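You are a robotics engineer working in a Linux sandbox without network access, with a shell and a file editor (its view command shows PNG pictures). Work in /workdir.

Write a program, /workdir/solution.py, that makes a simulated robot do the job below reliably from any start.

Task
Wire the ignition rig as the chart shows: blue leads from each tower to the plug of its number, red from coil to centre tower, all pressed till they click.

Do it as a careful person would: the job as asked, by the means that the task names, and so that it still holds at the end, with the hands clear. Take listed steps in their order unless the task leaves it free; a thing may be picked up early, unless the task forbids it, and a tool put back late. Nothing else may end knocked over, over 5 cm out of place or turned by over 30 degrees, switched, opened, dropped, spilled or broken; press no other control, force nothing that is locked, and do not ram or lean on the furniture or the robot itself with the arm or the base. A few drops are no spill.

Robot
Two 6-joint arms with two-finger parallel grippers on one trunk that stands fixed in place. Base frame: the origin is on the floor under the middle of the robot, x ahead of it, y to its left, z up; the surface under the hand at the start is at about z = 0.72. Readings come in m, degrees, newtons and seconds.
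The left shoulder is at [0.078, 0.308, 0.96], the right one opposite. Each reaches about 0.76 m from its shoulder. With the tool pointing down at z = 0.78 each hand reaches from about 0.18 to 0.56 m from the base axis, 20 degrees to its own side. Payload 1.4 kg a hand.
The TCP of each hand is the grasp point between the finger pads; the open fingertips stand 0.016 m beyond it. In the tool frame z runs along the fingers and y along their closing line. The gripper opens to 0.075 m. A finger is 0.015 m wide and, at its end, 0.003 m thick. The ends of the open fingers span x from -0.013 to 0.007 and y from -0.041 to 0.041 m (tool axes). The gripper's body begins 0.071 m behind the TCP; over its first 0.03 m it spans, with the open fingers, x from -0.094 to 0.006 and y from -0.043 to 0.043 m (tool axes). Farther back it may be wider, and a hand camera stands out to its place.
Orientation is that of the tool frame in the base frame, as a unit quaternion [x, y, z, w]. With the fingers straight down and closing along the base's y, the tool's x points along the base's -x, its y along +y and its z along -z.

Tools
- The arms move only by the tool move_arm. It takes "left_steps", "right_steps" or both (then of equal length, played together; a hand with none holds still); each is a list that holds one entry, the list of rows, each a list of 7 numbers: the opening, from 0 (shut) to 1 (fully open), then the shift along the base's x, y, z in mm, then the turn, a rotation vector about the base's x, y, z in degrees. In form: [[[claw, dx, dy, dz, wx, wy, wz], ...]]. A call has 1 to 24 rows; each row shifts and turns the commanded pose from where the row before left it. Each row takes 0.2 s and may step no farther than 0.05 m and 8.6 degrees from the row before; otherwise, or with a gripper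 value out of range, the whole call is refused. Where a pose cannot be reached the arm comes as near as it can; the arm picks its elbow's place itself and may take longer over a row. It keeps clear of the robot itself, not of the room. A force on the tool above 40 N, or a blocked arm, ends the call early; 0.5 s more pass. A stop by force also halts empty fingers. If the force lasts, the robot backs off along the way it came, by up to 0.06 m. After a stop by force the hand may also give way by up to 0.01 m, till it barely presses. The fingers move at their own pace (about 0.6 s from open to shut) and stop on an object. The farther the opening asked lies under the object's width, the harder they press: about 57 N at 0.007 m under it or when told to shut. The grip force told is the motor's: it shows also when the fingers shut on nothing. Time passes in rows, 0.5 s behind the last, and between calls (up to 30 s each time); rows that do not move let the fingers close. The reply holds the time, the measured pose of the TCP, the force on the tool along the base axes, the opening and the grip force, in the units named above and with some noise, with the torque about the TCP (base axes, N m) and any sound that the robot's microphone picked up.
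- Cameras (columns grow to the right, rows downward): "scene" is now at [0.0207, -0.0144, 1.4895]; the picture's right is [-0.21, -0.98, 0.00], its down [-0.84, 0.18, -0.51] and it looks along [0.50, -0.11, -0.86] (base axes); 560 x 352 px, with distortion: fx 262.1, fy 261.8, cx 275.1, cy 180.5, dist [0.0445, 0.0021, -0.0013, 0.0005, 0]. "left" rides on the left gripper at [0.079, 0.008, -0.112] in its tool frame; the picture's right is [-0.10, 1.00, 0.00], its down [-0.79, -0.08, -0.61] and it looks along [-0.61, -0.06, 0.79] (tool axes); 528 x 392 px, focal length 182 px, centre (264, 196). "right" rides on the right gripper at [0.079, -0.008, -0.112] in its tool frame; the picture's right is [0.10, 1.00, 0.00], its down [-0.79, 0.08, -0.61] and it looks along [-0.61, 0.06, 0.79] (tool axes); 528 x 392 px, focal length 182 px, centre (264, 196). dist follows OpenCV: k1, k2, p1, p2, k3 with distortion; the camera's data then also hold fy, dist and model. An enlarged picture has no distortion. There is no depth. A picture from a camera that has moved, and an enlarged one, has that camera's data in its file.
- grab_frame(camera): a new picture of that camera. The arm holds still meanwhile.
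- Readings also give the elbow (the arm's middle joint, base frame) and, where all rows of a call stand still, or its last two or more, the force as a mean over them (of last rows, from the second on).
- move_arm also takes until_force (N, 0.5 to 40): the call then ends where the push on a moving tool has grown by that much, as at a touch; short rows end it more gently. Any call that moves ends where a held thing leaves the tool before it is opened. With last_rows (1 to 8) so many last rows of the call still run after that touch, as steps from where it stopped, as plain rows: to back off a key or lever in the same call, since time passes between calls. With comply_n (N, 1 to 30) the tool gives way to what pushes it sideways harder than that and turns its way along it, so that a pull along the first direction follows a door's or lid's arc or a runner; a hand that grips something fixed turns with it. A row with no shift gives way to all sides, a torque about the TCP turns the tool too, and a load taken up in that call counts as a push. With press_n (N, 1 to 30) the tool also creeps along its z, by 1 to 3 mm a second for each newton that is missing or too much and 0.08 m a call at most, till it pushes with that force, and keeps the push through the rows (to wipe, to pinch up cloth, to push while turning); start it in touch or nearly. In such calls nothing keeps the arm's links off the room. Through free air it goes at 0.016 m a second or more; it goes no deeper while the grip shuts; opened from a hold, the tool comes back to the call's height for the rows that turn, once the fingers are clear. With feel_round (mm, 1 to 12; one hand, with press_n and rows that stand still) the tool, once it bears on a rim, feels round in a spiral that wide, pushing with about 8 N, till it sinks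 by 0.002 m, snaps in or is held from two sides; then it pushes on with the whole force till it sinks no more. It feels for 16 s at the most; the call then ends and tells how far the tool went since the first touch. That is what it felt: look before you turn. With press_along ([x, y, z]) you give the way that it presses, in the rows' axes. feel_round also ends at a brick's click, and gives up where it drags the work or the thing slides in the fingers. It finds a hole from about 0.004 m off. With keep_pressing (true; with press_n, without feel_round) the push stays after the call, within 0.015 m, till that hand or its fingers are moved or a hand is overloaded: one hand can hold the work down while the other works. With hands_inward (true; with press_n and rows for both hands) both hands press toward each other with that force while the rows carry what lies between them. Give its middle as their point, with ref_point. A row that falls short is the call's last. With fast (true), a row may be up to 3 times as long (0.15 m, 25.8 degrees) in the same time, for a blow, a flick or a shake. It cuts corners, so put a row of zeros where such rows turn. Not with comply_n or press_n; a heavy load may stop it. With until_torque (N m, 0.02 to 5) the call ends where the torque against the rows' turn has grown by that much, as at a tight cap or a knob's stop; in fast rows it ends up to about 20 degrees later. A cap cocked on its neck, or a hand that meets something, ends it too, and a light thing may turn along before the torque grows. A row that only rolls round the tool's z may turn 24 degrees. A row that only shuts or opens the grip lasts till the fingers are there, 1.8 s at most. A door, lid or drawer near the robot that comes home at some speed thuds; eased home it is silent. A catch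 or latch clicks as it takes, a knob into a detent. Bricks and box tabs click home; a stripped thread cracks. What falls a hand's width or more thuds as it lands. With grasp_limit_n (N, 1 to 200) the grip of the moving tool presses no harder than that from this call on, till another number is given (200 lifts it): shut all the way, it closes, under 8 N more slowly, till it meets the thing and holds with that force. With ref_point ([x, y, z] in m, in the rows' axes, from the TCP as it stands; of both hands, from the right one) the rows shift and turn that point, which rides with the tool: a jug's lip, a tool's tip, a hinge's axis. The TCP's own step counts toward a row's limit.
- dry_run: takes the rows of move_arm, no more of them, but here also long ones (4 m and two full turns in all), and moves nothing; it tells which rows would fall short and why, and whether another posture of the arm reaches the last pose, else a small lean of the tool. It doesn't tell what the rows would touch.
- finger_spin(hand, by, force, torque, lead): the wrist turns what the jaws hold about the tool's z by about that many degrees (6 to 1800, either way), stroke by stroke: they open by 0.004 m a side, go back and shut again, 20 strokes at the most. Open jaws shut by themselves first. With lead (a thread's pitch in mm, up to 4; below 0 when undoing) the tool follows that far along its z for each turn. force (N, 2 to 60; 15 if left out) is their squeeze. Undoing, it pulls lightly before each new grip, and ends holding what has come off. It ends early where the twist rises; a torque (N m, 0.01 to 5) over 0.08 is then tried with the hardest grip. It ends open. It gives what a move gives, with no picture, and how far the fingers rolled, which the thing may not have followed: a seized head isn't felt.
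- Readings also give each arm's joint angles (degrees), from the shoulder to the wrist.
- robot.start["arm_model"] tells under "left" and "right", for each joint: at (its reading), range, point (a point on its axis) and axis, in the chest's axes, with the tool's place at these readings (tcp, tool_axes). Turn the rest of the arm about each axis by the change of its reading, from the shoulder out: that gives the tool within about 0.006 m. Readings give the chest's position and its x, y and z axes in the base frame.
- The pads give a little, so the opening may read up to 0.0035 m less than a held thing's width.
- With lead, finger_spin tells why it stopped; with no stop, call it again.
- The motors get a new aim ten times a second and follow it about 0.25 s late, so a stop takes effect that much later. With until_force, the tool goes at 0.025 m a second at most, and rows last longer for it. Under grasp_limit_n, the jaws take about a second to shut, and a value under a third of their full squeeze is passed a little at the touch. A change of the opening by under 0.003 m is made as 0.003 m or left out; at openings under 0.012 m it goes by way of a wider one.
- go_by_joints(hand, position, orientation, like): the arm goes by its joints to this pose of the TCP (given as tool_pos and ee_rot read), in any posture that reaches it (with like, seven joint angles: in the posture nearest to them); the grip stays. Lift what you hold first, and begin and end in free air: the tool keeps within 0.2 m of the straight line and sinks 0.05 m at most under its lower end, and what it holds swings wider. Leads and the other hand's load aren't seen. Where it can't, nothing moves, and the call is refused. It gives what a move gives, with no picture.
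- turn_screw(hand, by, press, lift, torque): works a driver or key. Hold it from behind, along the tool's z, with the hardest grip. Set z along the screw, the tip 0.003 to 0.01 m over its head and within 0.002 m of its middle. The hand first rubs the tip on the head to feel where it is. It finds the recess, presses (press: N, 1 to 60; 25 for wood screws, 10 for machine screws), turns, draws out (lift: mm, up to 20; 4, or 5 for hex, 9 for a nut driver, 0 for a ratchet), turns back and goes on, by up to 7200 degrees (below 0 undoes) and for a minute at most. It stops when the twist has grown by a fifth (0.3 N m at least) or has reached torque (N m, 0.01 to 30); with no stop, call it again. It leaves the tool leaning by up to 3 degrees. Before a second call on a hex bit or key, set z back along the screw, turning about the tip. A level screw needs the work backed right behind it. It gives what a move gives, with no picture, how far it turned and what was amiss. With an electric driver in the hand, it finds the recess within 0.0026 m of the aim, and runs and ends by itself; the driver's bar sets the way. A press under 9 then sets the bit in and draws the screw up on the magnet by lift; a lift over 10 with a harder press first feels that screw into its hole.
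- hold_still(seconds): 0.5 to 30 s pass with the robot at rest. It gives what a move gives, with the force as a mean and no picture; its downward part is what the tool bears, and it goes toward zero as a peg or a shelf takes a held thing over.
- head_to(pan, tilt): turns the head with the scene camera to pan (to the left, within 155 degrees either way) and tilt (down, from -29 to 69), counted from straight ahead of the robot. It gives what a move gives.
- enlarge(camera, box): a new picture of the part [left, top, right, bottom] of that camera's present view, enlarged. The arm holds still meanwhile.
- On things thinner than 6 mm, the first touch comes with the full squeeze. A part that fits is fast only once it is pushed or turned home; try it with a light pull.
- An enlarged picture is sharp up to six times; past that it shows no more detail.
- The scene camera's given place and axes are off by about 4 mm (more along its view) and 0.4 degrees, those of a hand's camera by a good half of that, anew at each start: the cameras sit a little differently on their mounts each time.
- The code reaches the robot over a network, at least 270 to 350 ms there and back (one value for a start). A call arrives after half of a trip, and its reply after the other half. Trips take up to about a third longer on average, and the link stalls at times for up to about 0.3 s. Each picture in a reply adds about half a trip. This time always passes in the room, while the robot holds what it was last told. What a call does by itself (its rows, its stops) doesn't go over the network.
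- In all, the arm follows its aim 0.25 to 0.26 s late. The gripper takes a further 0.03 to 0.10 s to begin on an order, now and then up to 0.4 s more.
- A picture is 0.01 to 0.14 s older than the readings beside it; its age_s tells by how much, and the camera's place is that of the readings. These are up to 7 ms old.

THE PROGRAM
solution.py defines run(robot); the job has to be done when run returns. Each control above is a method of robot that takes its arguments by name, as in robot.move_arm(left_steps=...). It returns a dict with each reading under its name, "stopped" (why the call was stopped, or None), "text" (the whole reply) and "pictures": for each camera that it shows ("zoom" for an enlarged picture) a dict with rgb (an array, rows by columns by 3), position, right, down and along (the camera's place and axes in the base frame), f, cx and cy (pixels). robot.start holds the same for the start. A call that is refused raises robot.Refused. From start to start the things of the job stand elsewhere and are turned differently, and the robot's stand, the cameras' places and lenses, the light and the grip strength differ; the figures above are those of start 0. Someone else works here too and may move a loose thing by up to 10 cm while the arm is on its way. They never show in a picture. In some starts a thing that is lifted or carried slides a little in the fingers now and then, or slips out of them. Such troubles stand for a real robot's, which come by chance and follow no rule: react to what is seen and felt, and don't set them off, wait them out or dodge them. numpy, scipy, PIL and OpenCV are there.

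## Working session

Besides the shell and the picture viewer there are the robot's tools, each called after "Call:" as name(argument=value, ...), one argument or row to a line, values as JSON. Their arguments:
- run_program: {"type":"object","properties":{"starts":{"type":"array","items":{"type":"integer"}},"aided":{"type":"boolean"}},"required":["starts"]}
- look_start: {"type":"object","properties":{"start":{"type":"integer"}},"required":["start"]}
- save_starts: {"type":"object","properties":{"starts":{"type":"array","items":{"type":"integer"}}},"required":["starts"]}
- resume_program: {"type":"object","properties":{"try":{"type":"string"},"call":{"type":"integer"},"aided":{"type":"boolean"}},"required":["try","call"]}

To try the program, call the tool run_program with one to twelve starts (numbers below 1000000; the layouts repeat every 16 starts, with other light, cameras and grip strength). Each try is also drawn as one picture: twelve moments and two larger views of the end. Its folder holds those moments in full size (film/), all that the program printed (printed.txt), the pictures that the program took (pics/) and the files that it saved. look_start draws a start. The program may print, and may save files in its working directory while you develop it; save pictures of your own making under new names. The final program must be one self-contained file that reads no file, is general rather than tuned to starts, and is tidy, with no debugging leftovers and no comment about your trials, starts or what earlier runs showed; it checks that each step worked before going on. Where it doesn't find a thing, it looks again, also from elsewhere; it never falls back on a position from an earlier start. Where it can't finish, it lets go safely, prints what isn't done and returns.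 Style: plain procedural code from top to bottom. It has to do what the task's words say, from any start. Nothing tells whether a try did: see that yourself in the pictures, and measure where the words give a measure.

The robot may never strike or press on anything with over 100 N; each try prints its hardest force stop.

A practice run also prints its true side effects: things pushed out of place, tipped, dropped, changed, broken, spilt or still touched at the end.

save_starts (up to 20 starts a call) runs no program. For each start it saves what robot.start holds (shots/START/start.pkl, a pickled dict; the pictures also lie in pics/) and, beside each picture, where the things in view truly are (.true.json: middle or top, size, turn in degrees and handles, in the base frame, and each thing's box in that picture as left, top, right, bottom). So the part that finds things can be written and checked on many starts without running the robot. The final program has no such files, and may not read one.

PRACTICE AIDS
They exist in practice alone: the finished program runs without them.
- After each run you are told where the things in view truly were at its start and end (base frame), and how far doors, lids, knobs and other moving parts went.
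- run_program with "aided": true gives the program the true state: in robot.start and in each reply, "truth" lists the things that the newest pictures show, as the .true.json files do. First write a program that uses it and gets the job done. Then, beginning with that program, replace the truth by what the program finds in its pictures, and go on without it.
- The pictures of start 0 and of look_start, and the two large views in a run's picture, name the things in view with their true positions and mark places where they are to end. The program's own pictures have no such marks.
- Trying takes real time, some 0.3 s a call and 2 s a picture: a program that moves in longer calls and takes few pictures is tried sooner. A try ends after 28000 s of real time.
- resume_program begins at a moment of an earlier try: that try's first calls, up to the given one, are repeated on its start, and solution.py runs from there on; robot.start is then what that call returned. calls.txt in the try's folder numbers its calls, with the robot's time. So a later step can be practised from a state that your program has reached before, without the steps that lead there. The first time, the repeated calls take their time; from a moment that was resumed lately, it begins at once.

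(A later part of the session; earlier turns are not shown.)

```bash
cd /workdir && cat src/p1_head.py
```

```text
"""Wire the ignition rig: six blue leads from tower to plug, the red one from coil to centre tower.

For each lead one hand lifts it off the bench by its cable. The other hand takes a dangling boot
along its pin, the first hand then takes the second boot likewise, and each hand presses its boot
into its socket. Lengths are in metres and angles in radians unless said otherwise.
"""
from itertools import permutations
from types import SimpleNamespace

import cv2
import numpy as np
from scipy import ndimage
from scipy.optimize import least_squares
from scipy.spatial import cKDTree
from scipy.spatial.transform import Rotation

cv2.setNumThreads(1)

# ---------------------------------------------------------------- the robot

SIDE = {"left": 1.0, "right": -1.0}
OTHER = {"left": "right", "right": "left"}
JOINT_LOW = np.radians([-100, -88, 22, -88, 2, -118])
JOINT_HIGH = np.radians([100, 118, 170, 88, 178, 118])
TCP_FROM_WRIST = np.array([0.044, 0.0, 0.1663])
FULL_OPENING = 0.075
UP = np.array([0.0, 0.0, 1.0])
# Balls that wrap a finger: x, y (outward from its pad), z, radius.
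FINGER_BALLS = np.array([
    [0.001, 0.0015, 0.0125, 0.0037], [-0.004, 0.0015, 0.0125, 0.0037],
    [0.001, 0.003, 0.004, 0.005], [-0.008, 0.003, 0.004, 0.005],
    [0.000, 0.004, -0.007, 0.007], [-0.013, 0.004, -0.007, 0.007],
    [-0.002, 0.006, -0.021, 0.009], [-0.020, 0.006, -0.021, 0.009],
    [-0.005, 0.009, -0.038, 0.012], [-0.033, 0.009, -0.038, 0.012],
    [-0.008, 0.012, -0.058, 0.015], [-0.041, 0.012, -0.058, 0.015], [-0.074, 0.012, -0.062, 0.015]])
# Balls that wrap the gripper's body, its motors, the camera and its bracket (tool frame).
HAND_BALLS = np.array(
    [[x, y, -0.085, 0.018] for x in (-0.009, -0.044, -0.079) for y in (-0.028, 0.0, 0.028)]
    + [[-0.044, 0.0, z, 0.034] for z in (-0.115, -0.145, -0.175)]
    + [[0.088, 0.0, -0.123, 0.021], [0.052, 0.0, -0.126, 0.013], [0.018, 0.0, -0.126, 0.013]])

# ---------------------------------------------------------------- the bench, in the rig's frame
# The origin is on the floor under the cap's middle and x points at the coil.

TABLE_Z = 0.72
SOCKETS = {"centre tower": (0.0, 0.0, 0.845), "coil": (0.118, 0.0, 0.833)}
for _place, _number in enumerate((1, 4, 2, 5, 3, 6)):  # the firing order, clockwise
    _angle = np.radians(-30 - 60 * _place)
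    SOCKETS["tower %d" % _number] = (0.042 * np.cos(_angle), 0.042 * np.sin(_angle), 0.825)
    SOCKETS["plug %d" % _number] = (0.075 - 0.075 * ((_number - 1) % 3), -0.12 if _number < 4 else 0.12, 0.789)
SOCKETS = {name: np.array(place) for name, place in SOCKETS.items()}
RACK_HOLES = np.array([[x, y, 0.742] for x in (-0.109, 0.211)
                       for y in (0.301, 0.263, 0.225, 0.187, -0.187, -0.225, -0.263)])
LANDMARKS = np.vstack([list(SOCKETS.values()), RACK_HOLES])
TABLE = (-0.167, 0.55, -0.335, 1.3)
# Boxes (x from, x to, y from, y to, top) and upright cylinders (x, y, radius, top).
BOXES = np.array([
    TABLE + (TABLE_Z,), (-0.12, 0.152, -0.15, 0.15, 0.728),
    (-0.112, 0.098, 0.098, 0.142, 0.762), (-0.112, 0.098, -0.142, -0.098, 0.762),
    (-0.122, -0.096, 0.171, 0.317, 0.742), (0.198, 0.224, 0.171, 0.317, 0.742),
    (-0.122, -0.096, -0.279, -0.171, 0.742), (0.198, 0.224, -0.279, -0.171, 0.742),
    (-0.092, -0.05, -0.02, 0.02, 0.765),
    (-0.12, 0.18, 0.355, 0.48, 0.725), (-0.11, 0.17, 0.37, 0.47, 0.76),
    (-0.14, 0.18, 0.5, 1.3, 0.85), (0.19, 0.55, 0.45, 1.3, 0.93), (0.27, 0.55, 0.47, 1.3, 1.1)])
CYLINDERS = np.array([(0.0, 0.0, 0.06, 0.798), (0.0, 0.0, 0.045, 0.806), (0.118, 0.0, 0.027, 0.812)]
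                     + [(x, y, 0.0095, z) for x, y, z in SOCKETS.values()])
CHART_LEAN = 0.22
CHART_HEIGHT = 0.34

S = SimpleNamespace()  # all that the program knows about the present run


# ---------------------------------------------------------------- geometry

def unit(v):
    v = np.asarray(v, float)
    return v / np.maximum(np.linalg.norm(v, axis=-1, keepdims=True), 1e-12)


def norm(v):
    return np.linalg.norm(v, axis=-1)


def dot(a, b):
    return (np.asarray(a) * b).sum(-1)


def turn(axis, angle):
    """Rotation matrices about the coordinate axis 0, 1 or 2."""
    angle = np.asarray(angle, float)
    i, j = (axis + 1) % 3, (axis + 2) % 3
    R = np.zeros(angle.shape + (3, 3))
    R[..., axis, axis] = 1
    R[..., i, i] = R[..., j, j] = np.cos(angle)
    R[..., j, i] = np.sin(angle)
    R[..., i, j] = -R[..., j, i]
    return R


def rotation(vector):
    return Rotation.from_rotvec(vector).as_matrix()


def rotvec(R):
    return Rotation.from_matrix(R).as_rotvec()


def pose(R, p):
    R, p = np.asarray(R, float), np.asarray(p, float)
    T = np.zeros(np.broadcast_shapes(R.shape[:-2], p.shape[:-1]) + (4, 4))
    T[..., :3, :3], T[..., :3, 3], T[..., 3, 3] = R, p, 1
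    return T


def frame(z, x, p):
    """Pose at p with the given z axis and with its x axis as near to x as can be."""
    z = unit(z)
    x = unit(x - dot(x, z)[..., None] * z)
    x, z = np.broadcast_arrays(x, z)
    return pose(np.stack([x, np.cross(z, x), z], -1), p)


def inverse(T):
    R = np.swapaxes(T[..., :3, :3], -1, -2)
    return pose(R, -(R @ T[..., :3, 3:])[..., 0])


def carry(T, points):
    """Points given in the frame T, expressed in the frame that T is given in."""
    points = np.asarray(points, float)
    if points.ndim == 1:
        return T[..., :3, :3] @ points + T[..., :3, 3]
    return points @ np.swapaxes(T[..., :3, :3], -1, -2) + T[..., None, :3, 3]


def shifted(T, shift):
    return pose(T[..., :3, :3], T[..., :3, 3] + shift)


def nudge(six):
    return pose(rotation(six[3:]), six[:3])


def heading(angle):
    return np.stack([np.cos(angle), np.sin(angle), np.zeros_like(angle)], -1)


def arm_chain(hand, q):
    """Tool pose, and the places of shoulder, elbow, wrist and wrist motor, for joint angles q."""
    s = SIDE[hand]
    R = turn(2, -s * q[..., 0])
    shoulder = np.array([0.06, 0.3 * s, 0.96]) + R @ [0.02, 0, 0]
    R = R @ turn(1, q[..., 1])
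    elbow = shoulder + R @ [0, 0, 0.264]
    R = R @ turn(1, q[..., 2] - np.pi / 2)
    wrist = elbow + R @ [0.245, 0, 0.06]
    R = R @ turn(1, q[..., 3])
    centre = wrist + R @ [0.074, 0, 0]
    motor = centre + R @ [0, 0, 0.05]
    R = R @ turn(2, s * (q[..., 4] - np.pi / 2)) @ turn(0, -s * q[..., 5]) @ turn(1, np.pi / 2)
    return pose(R, centre + R @ TCP_FROM_WRIST), shoulder, elbow, wrist, motor


def forward(hand, q):
    return arm_chain(hand, q)[0]


def joints_for(hand, T):
    """Joint angles that put the tool at T; NaN where it is out of reach."""
    s = SIDE[hand]
    R = T[..., :3, :3]
    w = T[..., :3, 3] - R @ TCP_FROM_WRIST - [0.06, 0.3 * s, 0.96]
    bearing = np.arctan2(w[..., 1], w[..., 0])
    M = turn(2, -bearing) @ R @ turn(1, -np.pi / 2)
    yaw = np.arcsin(np.clip(M[..., 1, 0], -1, 1))
    pitch = np.arctan2(-M[..., 2, 0], M[..., 0, 0])
    roll = np.arctan2(-M[..., 1, 2], M[..., 1, 1])
    out = np.hypot(w[..., 0], w[..., 1]) - 0.02 - 0.074 * np.cos(pitch)
    up = w[..., 2] + 0.074 * np.sin(pitch)
    upper, fore = 0.264, np.hypot(0.245, 0.06)
    c = (out ** 2 + up ** 2 - upper ** 2 - fore ** 2) / (2 * upper * fore)
    bend = np.arccos(np.where(np.abs(c) <= 1, c, np.nan))
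    q2 = np.arctan2(out, up) - np.arctan2(fore * np.sin(bend), upper + fore * np.cos(bend))
    q3 = bend + np.arctan2(0.06, 0.245)
    return np.stack([-s * bearing, q2, q3, pitch - q2 - q3 + np.pi / 2, np.pi / 2 + s * yaw, -s * roll], -1)


def joint_room(hand, q):
    """How far the true joint angles q are from the nearest end stop; negative where out of reach."""
    read = q - S.calibration[ARM_PART[hand]][:6]
    return np.nan_to_num(np.minimum(read - JOINT_LOW, JOINT_HIGH - read).min(-1), nan=-9.0)


# ---------------------------------------------------------------- clearances

def hand_balls(opening):
    finger = FINGER_BALLS + [0, opening / 2, 0, 0]
    return np.vstack([finger, finger * [1, -1, 1, 1], HAND_BALLS])


def arm_balls(hand, q, opening):
    """Centres and radii of balls that wrap hand and arm; the fingers come first."""
    T, shoulder, elbow, wrist, motor = arm_chain(hand, q)
    balls = hand_balls(opening)
    links = [motor, wrist] + [elbow + t * (wrist - elbow) for t in (0.75, 0.5, 0.25, 0.0)]
    links += [shoulder + t * (elbow - shoulder) for t in (0.7, 0.4)]
    centres = np.concatenate([carry(T, balls[:, :3]), np.stack(links, -2)], -2)
    return centres, np.r_[balls[:, 3], 0.042, 0.048, 0.045, 0.045, 0.05, 0.06, 0.05, 0.05]


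def box_distance(dx, dy, dz):
    outside = np.sqrt(np.maximum(dx, 0) ** 2 + np.maximum(dy, 0) ** 2 + np.maximum(dz, 0) ** 2)
    return outside + np.minimum(np.maximum(np.maximum(dx, dy), dz), 0)


def bench_distance(points):
    """Signed distance from base-frame points to the bench and all that stands on it."""
    x, y, z = np.moveaxis(to_rig(points).astype(np.float32), -1, 0)
    d = np.full(x.shape, 1.0, np.float32)
    for x0, x1, y0, y1, top in BOXES.astype(np.float32):
        d = np.minimum(d, box_distance(np.maximum(x0 - x, x - x1), np.maximum(y0 - y, y - y1), z - top))
    near = (np.abs(x - 0.02) < 0.22) & (np.abs(y) < 0.22) & (z < 0.96)
    xn, yn, zn = x[near][:, None], y[near][:, None], z[near][:, None]
    posts = np.vstack([CYLINDERS] + [np.r_[SOCKETS[name][:2], 0.009, SOCKETS[name][2] + 0.025] for name in S.plugged])
    radial = np.hypot(xn - posts[:, 0], yn - posts[:, 1]) - posts[:, 2]
    d[near] = np.minimum(d[near], box_distance(radial, -1.0, zn - posts[:, 3]).min(-1))
    cx, cy, yaw, half = S.chart
    ahead = (x - cx) * np.cos(yaw) + (y - cy) * np.sin(yaw)
    aside = (y - cy) * np.cos(yaw) - (x - cx) * np.sin(yaw)
    front = (z - TABLE_Z) * np.sin(CHART_LEAN) - ahead * np.cos(CHART_LEAN)
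    return np.minimum(d, box_distance(front, np.abs(aside) - half, z - TABLE_Z - CHART_HEIGHT))


def trunk_distance(points):
    """Signed distance to the plate that carries the arms and to the camera's mast."""
    x, y, z = np.moveaxis(points, -1, 0)
    plate = box_distance(np.abs(x - 0.035) - 0.12, np.abs(y) - 0.41, np.abs(z - 0.86) - 0.04)
    return np.minimum(plate, np.hypot(x + 0.03, y) - 0.08)


def room_gaps(hand, q, opening):
    """Gap between each ball of the arm and the fixed things."""
    centres, radii = arm_balls(hand, q, opening)
    d = np.minimum(bench_distance(centres), trunk_distance(centres)) - radii
    d[..., -2:] = np.maximum(d[..., -2:], 0.05)
    own = norm(centres[..., :-8, None, :] - centres[..., None, -2:, :]).min(-1) - radii[:-8] - 0.045
    d[..., :-8] = np.minimum(d[..., :-8], own)
    return d


def arms_gap(hand, q, opening, other_q, other_opening):
    """Smallest gap between the two arms."""
    a, ra = arm_balls(hand, q, opening)
    b, rb = arm_balls(OTHER[hand], other_q, other_opening)
    square = dot(a, a)[..., :, None] + dot(b, b)[..., None, :] - 2 * a @ np.swapaxes(b, -1, -2)
    return (np.sqrt(np.maximum(square, 0)) - ra[:, None] - rb).min((-1, -2))


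def sight_gap(eye, target, centres, radii):
    """By how much the balls miss the line of sight from eye to target."""
    eye, span = np.asarray(eye)[..., None, :], (np.asarray(target) - eye)[..., None, :]
    t = np.clip(dot(centres - eye, span) / dot(span, span), 0, 1)
    return (norm(centres - eye - t[..., None] * span) - radii).min(-1)
```

```bash
cd /workdir && cat src/p2_cam.py
```

```text
# ---------------------------------------------------------------- cameras and calibration
# The calibration holds the rig's place (x, y, z, yaw), the scene camera's mounting error, and for
# each arm its six joint offsets and its camera's mounting error.

SCENE_PART = slice(4, 10)
ARM_PART = {"left": slice(10, 22), "right": slice(22, 34)}
CALIBRATION_SPREAD = np.r_[0.05, 0.05, 0.003, 0.1, 0.004, 0.004, 0.006, [0.006] * 3,
                           np.tile([0.011] * 3 + [0.03] * 3 + [0.0025] * 3 + [0.004] * 3, 2)]
VIEW_SPREAD = {"scene": np.r_[[0.0002] * 3, [0.0003] * 3], "hand": np.r_[[0.0007] * 3, [0.0025] * 3]}
MOUNT = {hand: frame([-0.6094, -0.06 * s, 0.7906], np.array([-0.098 * s, 0.9952, 0.0]), [0.0795, 0.0078 * s, -0.1116])
         for hand, s in SIDE.items()}


def rig_pose(calibration=None):
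    c = S.calibration if calibration is None else calibration
    return pose(turn(2, c[3]), c[:3])


def to_rig(points):
    T = rig_pose()
    return (points - T[:3, 3]) @ T[:3, :3]


def socket_place(name):
    return carry(rig_pose(), SOCKETS[name])


def mount(hand, calibration=None):
    c = S.calibration if calibration is None else calibration
    return MOUNT[hand] @ nudge(c[ARM_PART[hand]][6:])


def camera_pose(view, calibration):
    if view.camera == "scene":
        return view.told @ nudge(calibration[SCENE_PART])
    q = view.joints + calibration[ARM_PART[view.camera]][:6]
    return forward(view.camera, q) @ mount(view.camera, calibration)


def make_view(camera, picture):
    """A picture with its camera's data; view.T is the calibrated pose of the camera."""
    told = frame(picture["along"], np.asarray(picture["right"], float), picture["position"])
    view = SimpleNamespace(camera=camera, rgb=np.asarray(picture["rgb"]), told=told, f=picture["f"],
                           centre=np.array([picture["cx"], picture["cy"]], float))
    view.size = np.array(view.rgb.shape[1::-1])
    if camera != "scene":
        view.joints = joints_for(camera, told @ inverse(MOUNT[camera]))
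    view.T = camera_pose(view, S.calibration)
    return view


def project(view, points, T=None):
    T = view.T if T is None else T
    local = (np.asarray(points, float) - T[:3, 3]) @ T[:3, :3]
    return view.centre + view.f * local[..., :2] / np.maximum(local[..., 2:], 1e-3)


def depth(view, points):
    return (points - view.T[:3, 3]) @ view.T[:3, 2]


def rays(view, pixels):
    flat = (np.asarray(pixels, float) - view.centre) / view.f
    return unit(np.concatenate([flat, np.ones(flat.shape[:-1] + (1,))], -1) @ view.T[:3, :3].T)


def at_height(view, pixels, z):
    d = rays(view, pixels)
    return view.T[:3, 3] + d * (z - view.T[2, 3]) / np.minimum(d[..., 2:], -1e-3)


def inside(view, pixels, border=0):
    return ((pixels >= border) & (pixels <= view.size - 1 - border)).all(-1)


def sample(image, pixels, outside=0.0):
    """Bilinear samples of a float32 image at an array of pixel positions."""
    flat = np.asarray(pixels, np.float32).reshape(-1, 2)
    count = len(flat)
    flat = np.vstack([flat, np.zeros((1024 - count % 1024, 2), np.float32)]).reshape(-1, 1024, 2)
    got = cv2.remap(image, flat, None, cv2.INTER_LINEAR, borderValue=(outside,) * 4)
    return got.reshape((-1,) + image.shape[2:])[:count].reshape(np.shape(pixels)[:-1] + image.shape[2:])


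def camera_now(camera):
    if camera == "scene":
        return S.scene.told @ nudge(S.calibration[SCENE_PART])
    return tool(camera) @ mount(camera)


def look(camera, points, margin, most=6.0):
    """An enlarged picture that holds the points with a margin around them."""
    whole = S.scene if camera == "scene" else S.hand_view
    points = np.reshape(points, (-1, 3))
    T = camera_now(camera)
    pixels = np.clip(project(whole, points, T), 0, whole.size)
    pad = margin * whole.f / np.maximum((points - T[:3, 3]) @ T[:3, 2], 0.05)[:, None]
    low, high = (pixels - pad).min(0), (pixels + pad).max(0)
    size = whole.size * np.clip(((high - low) / whole.size).max(), 1 / most, 1.0)
    corner = np.clip((low + high - size) / 2, 0, whole.size - size)
    box = [int(round(v)) for v in np.r_[corner, corner + size]]
    return make_view(camera, call("enlarge", camera=camera, box=box)["pictures"]["zoom"])


def dark_holes(view):
    """Dark ellipses in a picture, as rows of x, y and longer diameter in pixels."""
    grey = cv2.GaussianBlur(view.rgb.max(2).astype(np.float32), (0, 0), 0.6)
    groups = []
    for level in (28, 36, 46, 58, 72, 88, 105, 125, 150, 175):
        contours, tree = cv2.findContours((grey < level).astype(np.uint8), cv2.RETR_CCOMP, cv2.CHAIN_APPROX_NONE)
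        for k, contour in enumerate(contours):
            if tree[0, k, 3] >= 0 or not 8 <= len(contour) <= 330:
                continue
            (x, y), (a, b), _ = cv2.fitEllipse(contour)
            if not (min(a, b) >= max(3, 0.3 * max(a, b)) and 0.9 < cv2.contourArea(contour) / (np.pi * a * b / 4) < 1.1):
                continue
            same = [g for g in groups if abs(g[0][0] - x) + abs(g[0][1] - y) < 0.3 * g[0][2] + 1]
            if same:
                same[0].append((x, y, max(a, b) + 1))
            else:
                groups.append([(x, y, max(a, b) + 1)])
    return np.array([g[len(g) // 2] for g in groups if len(g) >= 2]).reshape(-1, 3)


def pair_up(pixels, holes, tolerance):
    """Indices of the expected pixels that have a hole near them, and of those holes."""
    d = norm(pixels[:, None] - holes[None, :, :2])
    near = np.flatnonzero(d.min(1) < tolerance)
    return near, d.argmin(1)[near]


def slopes(function, x, step=1e-5):
    value = function(x)
    return value, np.stack([(function(x + step * e) - value) / step for e in np.eye(len(x))], -1)


def update_calibration(measure, noise, extra_spread):
    """Iterated Kalman update; measure(calibration, extra) gives residuals that should vanish."""
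    count = len(S.calibration)
    prior = np.r_[S.calibration, 0 * extra_spread]
    P = np.diag(np.r_[np.zeros(count), extra_spread ** 2])
    P[:count, :count] = S.covariance
    x = prior.copy()
    for _ in range(3):
        r, J = slopes(lambda v: measure(v[:count], v[count:]), x)
        innovation = J @ P @ J.T + noise ** 2 * np.eye(len(r))
        gain = np.linalg.solve(innovation, J @ P).T
        surprise = J @ (x - prior) - r
        x = prior + gain @ surprise
    if surprise @ np.linalg.solve(innovation, surprise) > 4 * len(r) + 40:
        return None
    S.calibration = x[:count]
    P = (P - gain @ J @ P)[:count, :count]
    S.covariance = (P + P.T) / 2
    return x[count:]


def register(view, search=0.02, least=5):
    """Match the rig's holes in a picture, refine the calibration and pin the picture's pose to the rig."""
    holes = dark_holes(view)
    marks = carry(rig_pose(), LANDMARKS)
    expected = project(view, marks)
    if len(holes) < least:
        return False
    best = (np.array([], int),) * 2
    for k in np.flatnonzero(inside(view, expected, -search * view.f)):
        for hole in holes[norm(holes[:, :2] - expected[k]) < search * view.f]:
            seen, aimed = rays(view, hole[:2]), rays(view, expected[k])
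            for roll in (0.0,) if search < 0.05 else (0.0, -0.03, 0.03, -0.06, 0.06):
                T = pose(rotation(np.cross(seen, aimed) + roll * aimed) @ view.T[:3, :3], view.T[:3, 3])
                pairs = pair_up(project(view, marks, T), holes, min(0.015, search / 2) * view.f)
                if len(pairs[0]) > len(best[0]):
                    best = pairs
    i, j = best
    leeway = search * np.r_[[0.1] * 3, [0.5] * 3]
    for tolerance in (0.01 * view.f + 1, 0.003 * view.f + 1, 1.2):
        if len(i) < least:
            return False
        fit = least_squares(lambda e: np.r_[(project(view, marks[i], view.T @ nudge(e)) - holes[j, :2]).ravel() / 0.4,
                                            e / leeway], np.zeros(6), loss="soft_l1", x_scale=0.01)
        i, j = pair_up(project(view, marks, view.T @ nudge(fit.x)), holes, tolerance)
    if len(i) < least:
        return False

    def measure(calibration, extra):
        T = camera_pose(view, calibration) @ nudge(extra)
        return (project(view, carry(rig_pose(calibration), LANDMARKS[i]), T) - holes[j, :2]).ravel()

    extra = update_calibration(measure, 0.35, VIEW_SPREAD["scene" if view.camera == "scene" else "hand"])
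    if extra is not None:
        view.T = camera_pose(view, S.calibration) @ nudge(extra)
    return extra is not None


def rig_guess(view):
    """The rig's x, y and yaw that explain the most holes of a scene picture, and how many they are."""
    holes = dark_holes(view)
    towers = np.array([place for name, place in SOCKETS.items() if name.startswith("tower")])
    tops = at_height(view, holes[:, :2], towers[0, 2])
    best = (0, None)
    for a, b in permutations(range(len(holes)), 2):
        seen = tops[b] - tops[a]
        if a > b or norm(seen) > 0.09:
            continue
        for m, n in permutations(range(6), 2):
            known = towers[n] - towers[m]
            if abs(norm(seen) - norm(known)) < 0.003:
                yaw = (np.arctan2(seen[1], seen[0]) - np.arctan2(known[1], known[0]) + np.pi) % (2 * np.pi) - np.pi
                place = np.r_[(tops[a] - turn(2, yaw) @ towers[m])[:2], 0.0, yaw]
                count = len(pair_up(project(view, carry(rig_pose(place), LANDMARKS)), holes, 0.007 * view.f)[0])
                if count > best[0] and abs(yaw) < np.pi / 2:
                    best = (count, place)
    return best


def find_rig():
    """Find the rig by its brown cap and the pattern of its holes, and aim the head at it."""
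    pan, tilt = S.last["head pan, tilt"]
    for aim in ((pan, tilt), (0, 58), (35, 55), (-35, 55)):
        point_head(*aim)
        view = S.scene
        r, g, b = np.moveaxis(view.rgb.astype(np.float32), -1, 0)
        places = at_height(view, np.stack(np.meshgrid(*map(np.arange, view.size)), -1), 0.8)
        brown = (r > 1.6 * g) & (r > 1.7 * b) & (r > 40) & (norm(places[..., :2] - [0.3, 0]) < 0.45)
        density = cv2.GaussianBlur(brown.astype(np.float32), (0, 0), 0.025 * view.f)
        for _ in range(3):
            cap = places[np.unravel_index(density.argmax(), density.shape)]
            density[norm(places - cap) < 0.1] = 0
            close = look("scene", cap, 0.15)
            count, place = rig_guess(close)
            if count < 10:
                continue
            S.calibration[:4] = place
            middle = carry(rig_pose(), [0.03, 0.02, 0.85]) - view.T[:3, 3]
            point_head(np.degrees(np.arctan2(middle[1], middle[0])), np.degrees(np.arctan2(-middle[2], norm(middle[:2]))))
            if register(look("scene", carry(rig_pose(), LANDMARKS[:14]), 0.025), 0.03, 8):
                register(look("scene", carry(rig_pose(), LANDMARKS), 0.025))
                return True
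    return False


def point_head(pan, tilt):
    call("head_to", pan=float(pan), tilt=float(np.clip(tilt, -29, 69)))
    S.scene = make_view("scene", call("grab_frame", camera="scene")["pictures"]["scene"])


def viewing_poses(hand, target, near, far, count=6000):
    """Random joint angles, clear of everything, from which the hand's camera sees the target past its fingers."""
    away = S.random.normal(size=(count, 3)) * [1, 1, 0.7] + [0, 0, 1.2]
    eye = target + unit(away) * S.random.uniform(near, far, (count, 1))
    sight = frame(target - eye, heading(S.random.uniform(0, 2 * np.pi, count)), eye)
    sight = sight @ pose(turn(0, -S.random.uniform(0.15, 0.55, count)), np.zeros(3))
    q = joints_for(hand, sight @ inverse(mount(hand)))
    q = q[(joint_room(hand, q) > 0.08) & (unit(away)[:, 2] > 0.55)][:400]
    clear = room_gaps(hand, q, FULL_OPENING).min(-1) > 0.055
    return q[clear & (arms_gap(hand, q, FULL_OPENING, joints(OTHER[hand]), FULL_OPENING) > 0.05)]


def calibrate_arm(hand):
    """Look at the rig from postures that differ as much as they can."""
    target = carry(rig_pose(), [0.02, 0.0, 0.81])
    options = viewing_poses(hand, target, 0.22, 0.4)
    visited, good = [joints(hand)], 0
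    for _ in range(9):
        if good >= 5 or not len(options):
            break
        novelty = np.min([norm((options - q) * [1, 1, 1, 1, 1, 0.7]) for q in visited], 0)
        q = options[novelty.argmax()]
        visited.append(q)
        if travel({hand: q}):
            wait(0.4)
            view = look(hand, carry(rig_pose(), LANDMARKS[:14]), 0.03)
            good += register(view, 0.16 if good < 2 else 0.06, 7)
    return good >= 3
```

```bash
cd /workdir && cat src/p3_move.py src/dev_tail.py src/e3.py
```

```text
# ---------------------------------------------------------------- moving

def call(name, **arguments):
    reply = getattr(S.robot, name)(**arguments)
    if "time_s" in reply:
        S.last = reply
    return reply


def read_pose(hand):
    return pose(Rotation.from_quat(S.last[hand + "_ee_rot"]).as_matrix(), S.last[hand + "_tool_pos"])


def joints(hand):
    """The true joint angles of an arm."""
    q = joints_for(hand, read_pose(hand))
    if np.isnan(q).any():
        q = np.radians(S.last[hand + "_joint angles"])[[0, 1, 3, 4, 5, 6]]
    return q + S.calibration[ARM_PART[hand]][:6]


def tool(hand):
    """The true pose of a hand's tool."""
    return forward(hand, joints(hand))


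def opening(hand):
    return S.last[hand + "_opening"]


def as_read(hand, q):
    """The tool's pose as the robot reads it at the true joint angles q."""
    return forward(hand, q - S.calibration[ARM_PART[hand]][:6])


def play(paths, **options):
    """Send each hand through its list of poses (as read), one to a row. Gives the reason for a stop, or None."""
    length = max(len(path) for path in paths.values())
    steps = {}
    for hand, path in paths.items():
        poses = np.array([S.aim[hand]] + list(path) + [path[-1]] * (length - len(path)))
        shifts = np.diff(poses[:, :3, 3], axis=0) * 1000
        turns = np.degrees(rotvec(poses[1:, :3, :3] @ np.swapaxes(poses[:-1, :3, :3], -1, -2)))
        claw = np.full((length, 1), np.clip(S.claw[hand] / FULL_OPENING, 0, 1))
        steps[hand + "_steps"] = np.hstack([claw, shifts, turns]).round(4).tolist()
        S.aim[hand] = poses[-1]
    for first in range(0, length, 24):
        reply = call("move_arm", **{key: [rows[first:first + 24]] for key, rows in steps.items()}, **options)
        if reply["stopped"]:
            break
    for hand in paths:
        if reply["stopped"] or "press_n" in options or norm(read_pose(hand)[:3, 3] - S.aim[hand][:3, 3]) > 0.03:
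            S.aim[hand] = read_pose(hand)
    return reply["stopped"]


def wait(seconds):
    call("hold_still", seconds=max(0.5, seconds))


def set_grip(hand, width, **options):
    S.claw[hand] = width
    play({hand: [S.aim[hand]]}, **options)


def eased(count):
    """Fractions of a way for so many rows, slow at both ends."""
    t = np.arange(1, count + 1) / count
    return 0.4 * t + 0.6 * t * t * (3 - 2 * t)


def glide(goals, speed=0.1, **options):
    """Move the tools in straight lines to true poses."""
    ends = {hand: as_read(hand, joints_for(hand, T)) for hand, T in goals.items()}
    if any(np.isnan(T).any() for T in ends.values()):
        return "out of reach"
    ways = {hand: (T[:3, 3] - S.aim[hand][:3, 3], rotvec(T[:3, :3] @ S.aim[hand][:3, :3].T)) for hand, T in ends.items()}
    count = max(max(norm(d) / (0.2 * speed), norm(w) / min(0.1, 1.2 * speed)) for d, w in ways.values())
    t = eased(int(count) + 1)[:, None]
    return play({hand: pose(rotation(t * w) @ S.aim[hand][:3, :3], S.aim[hand][:3, 3] + t * d)
                 for hand, (d, w) in ways.items()}, **options)


def settle(hand, T, tolerance=0.001, tries=4):
    """Correct the aim until the tool has come to rest at the true pose T."""
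    goal = as_read(hand, joints_for(hand, T))
    if np.isnan(goal).any():
        return False
    for attempt in range(tries + 1):
        now = read_pose(hand)
        shift, twist = goal[:3, 3] - now[:3, 3], rotvec(goal[:3, :3] @ now[:3, :3].T)
        if norm(shift) < tolerance and norm(twist) < 0.035:
            return True
        if attempt == tries or norm(shift) > 0.03 or norm(twist) > 0.25:
            return False
        aim = pose(rotation(0.5 * twist) @ S.aim[hand][:3, :3], S.aim[hand][:3, 3] + 0.7 * shift)
        if play({hand: [aim]}):
            return False


def way_points(way, step=0.05):
    """Configurations of both arms (rows of 2 x 6 angles) along straight pieces between the given ones."""
    pieces = [np.linspace(a, b, int(np.abs(b - a).max() / step) + 2)[1:] for a, b in zip(way, way[1:])]
    return np.concatenate([np.array(way[:1])] + pieces)


def way_gap(way, moving, extra):
    """How far a way of both arms keeps from trouble, beyond what its two ends allow."""
    q = way_points(way, 0.07)
    width = {hand: max(opening(hand), S.claw[hand]) for hand in SIDE}
    gaps = [arms_gap("left", q[:, 0], width["left"], q[:, 1], width["right"]) - 0.025]
    for k, hand in enumerate(SIDE):
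        if hand in moving:
            gaps.append(room_gaps(hand, q[:, k], width[hand]).min(-1) - 0.035)
            if len(S.strands):
                centres, radii = arm_balls(hand, q[:, k], width[hand])
                gaps.append((cKDTree(S.strands).query(centres, distance_upper_bound=0.1)[0] - radii).min(-1).clip(max=1) - 0.02)
    if extra:
        gaps += list(extra(dict(zip(SIDE, (q[:, 0], q[:, 1])))))
    gone = np.r_[0, np.cumsum(np.abs(np.diff(q, axis=0)).max((1, 2)))]
    worst = 0.0
    for gap in gaps:
        allowed = np.minimum(0, np.minimum(gap[0] + 0.05 * gone, gap[-1] + 0.05 * (gone[-1] - gone)))
        worst = min(worst, (gap - allowed + 0.004).min())
    return worst


def travel(goals, speed=0.2, extra=None):
    """Move to true joint angles on a way that keeps clear of things. extra(q) may add gaps of its own."""
    start = np.array([joints(hand) for hand in SIDE])
    end = np.array([goals.get(hand, start[k]) for k, hand in enumerate(SIDE)])
    free = np.array([[hand in goals] for hand in SIDE])
    best = (way_gap([start, end], goals, extra), [start, end])
    for attempt in range(60):
        if best[0] >= 0:
            break
        spread = 0.12 + 0.008 * attempt
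        if len(best[1]) > 2 and attempt % 2:
            vias = [q + free * S.random.normal(0, 0.12, (2, 6)) for q in best[1][1:-1]]
        else:
            vias = [start + t * (end - start) + free * (S.random.normal(0, spread, (2, 6)) - [0, spread, spread / 2, 0, 0, 0])
                    for t in ((0.5,) if attempt < 8 else (0.2, 0.8))]
        way = [start] + [np.clip(q, JOINT_LOW + 0.06, JOINT_HIGH - 0.06) * free + start * ~free for q in vias] + [end]
        gap = way_gap(way, goals, extra)
        if gap > best[0]:
            best = (gap, way)
    if best[0] < -0.015:
        return False
    q = way_points(best[1], 0.01)
    poses = {hand: as_read(hand, q[:, k]) for k, hand in enumerate(SIDE) if hand in goals}
    cost = np.max([np.maximum(norm(np.diff(T[:, :3, 3], axis=0)) / (0.2 * min(speed, 0.17)),
                              norm(rotvec(T[1:, :3, :3] @ np.swapaxes(T[:-1, :3, :3], -1, -2))) / min(0.1, 0.8 * speed))
                   for T in poses.values()], 0)
    cost = np.r_[0, np.cumsum(cost)]
    rows = np.minimum(np.searchsorted(cost, eased(int(cost[-1]) + 2) * cost[-1] - 1e-9), len(q) - 1)
    paths = {}
    for hand, T in poses.items():
        fade = (1 - eased(len(rows)))[:, None]
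        lag = rotation(fade * rotvec(S.aim[hand][:3, :3] @ T[0, :3, :3].T))
        paths[hand] = pose(lag @ T[rows, :3, :3], T[rows, :3, 3] + fade * (S.aim[hand][:3, 3] - T[0, :3, 3]))
    return not play(paths)


def rest_joints(hand):
    """A posture high above the bench and out of the scene camera's way."""
    return np.radians([-40.0, -20.0, 100.0, 60.0, 90.0, 0.0])


def begin(robot):
    S.robot, S.last = robot, robot.start
    S.random = np.random.default_rng(0)
    S.calibration = np.zeros(len(CALIBRATION_SPREAD))
    S.calibration[0] = 0.5
    S.covariance = np.diag(CALIBRATION_SPREAD ** 2)
    S.aim = {hand: read_pose(hand) for hand in SIDE}
    S.claw = {hand: FULL_OPENING for hand in SIDE}
    S.hand_view = make_view("left", robot.start["pictures"]["left"])
    S.chart = (0.23, 0.0, 0.0, 0.3)
    S.plugged = {}
    S.strands = np.zeros((0, 3))


# ================= development only
import pickle, os, time, sys, glob
np.set_printoptions(precision=4, suppress=True, linewidth=200)
_call = call
DEV = SimpleNamespace(n=0, log=[], t0=time.process_time())
def call(name, **arguments):
    r = _call(name, **arguments); DEV.n += 1
    DEV.log.append((DEV.n, name, arguments, {a: b for a, b in r.items() if a != 'pictures'}))
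    if r.get('stopped'): print('   [%d] STOP %s' % (DEV.n, r['stopped']))
    known = ('left', 'right', 'time_s', 'chest', 'head', 'stopped', 'text', 'pictures', 'truth')
    extra = {a: b for a, b in r.items() if not a.startswith(known) and 'times' not in a and a != 'taken'}
    if extra: print('   [%d] %s' % (DEV.n, extra))
    return r
def say(*a):
    print('[%d %.0fs cpu%.0f]' % (DEV.n, S.last['time_s'], time.process_time() - DEV.t0), *a, flush=True)
def checkpoint(tag='', **more):
    d = {k: v for k, v in vars(S).items() if k != 'robot'}; d['last'] = {a: b for a, b in S.last.items() if a != 'pictures'}
    pickle.dump((d, more), open('ck_%04d%s.pkl' % (DEV.n, tag), 'wb')); say('checkpoint', tag)
def restore(robot, path):
    d, more = pickle.load(open(glob.glob('/workdir/runs/' + path + '*.pkl')[0], 'rb')); vars(S).update(d); S.robot = robot
    DEV.n = int(path.split('ck_')[1][:4])
    return more
def keep(tag, *things):
    pickle.dump(things, open('keep_%04d_%s.pkl' % (DEV.n, tag), 'wb'))
def savelog(): pickle.dump(DEV.log, open('log.pkl', 'wb'))
def run(robot):
    begin(robot)
    print(travel({h: rest_joints(h) for h in SIDE}))
    say(find_rig(), S.calibration[:10])
    for h in SIDE:
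        say(calibrate_arm(h), np.degrees(S.calibration[ARM_PART[h]][:6]), S.calibration[ARM_PART[h]][6:9]*1000, np.sqrt(np.diag(S.covariance))[ARM_PART[h]][6:9]*1000)
        for w in (0.07, 0.03, 0.0):
            set_grip(h, w); wait(0.5)
            v = look(h, carry(tool(h), [[0.005, -w/2, 0.016], [0.005, w/2, 0.016]]), 0.015); keep('tip', v, h, opening(h), tool(h), S.calibration)
        S.claw[h] = FULL_OPENING
        travel({h: rest_joints(h)})
    checkpoint()
    h = 'left'
    T = frame([0, 0, -1], np.array([-1., 0, 0]), [0.33, 0.1, 0.9])
    travel({h: joints_for(h, T)})
    def err(): return ((tool(h)[:3, 3] - T[:3, 3]) * 1000).round(1), np.degrees(rotvec(tool(h)[:3, :3] @ T[:3, :3].T)).round(1)
    for i in range(4): print('wait', err()); wait(0.5)
    for d in ([3, 0, 0], [-1, 0, 0], [0, 1, 0], [0, -2, 0], [0, 0, -10], [0.5, 0.5, 0], [-30, 20, 0], [0,0,2]):
        T = shifted(T, np.array(d) / 1000); glide({h: T}); print(d, *err(), end=' | '); wait(0.5); print(err()[0], end=' | '); wait(0.5); print(err()[0])
    for d in ([30, 0, 0], [-1, 0, 0], [0, 1, 0], [0, -2, 0], [0, 0, -10], [0.5, 0.5, 0]):
        T = shifted(T, np.array(d) / 1000); glide({h: T}); n = DEV.n; print(d, err()[0], settle(h, T, 0.0005), DEV.n - n, err()[0], end=' '); wait(1); print(err()[0])
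    savelog()
```

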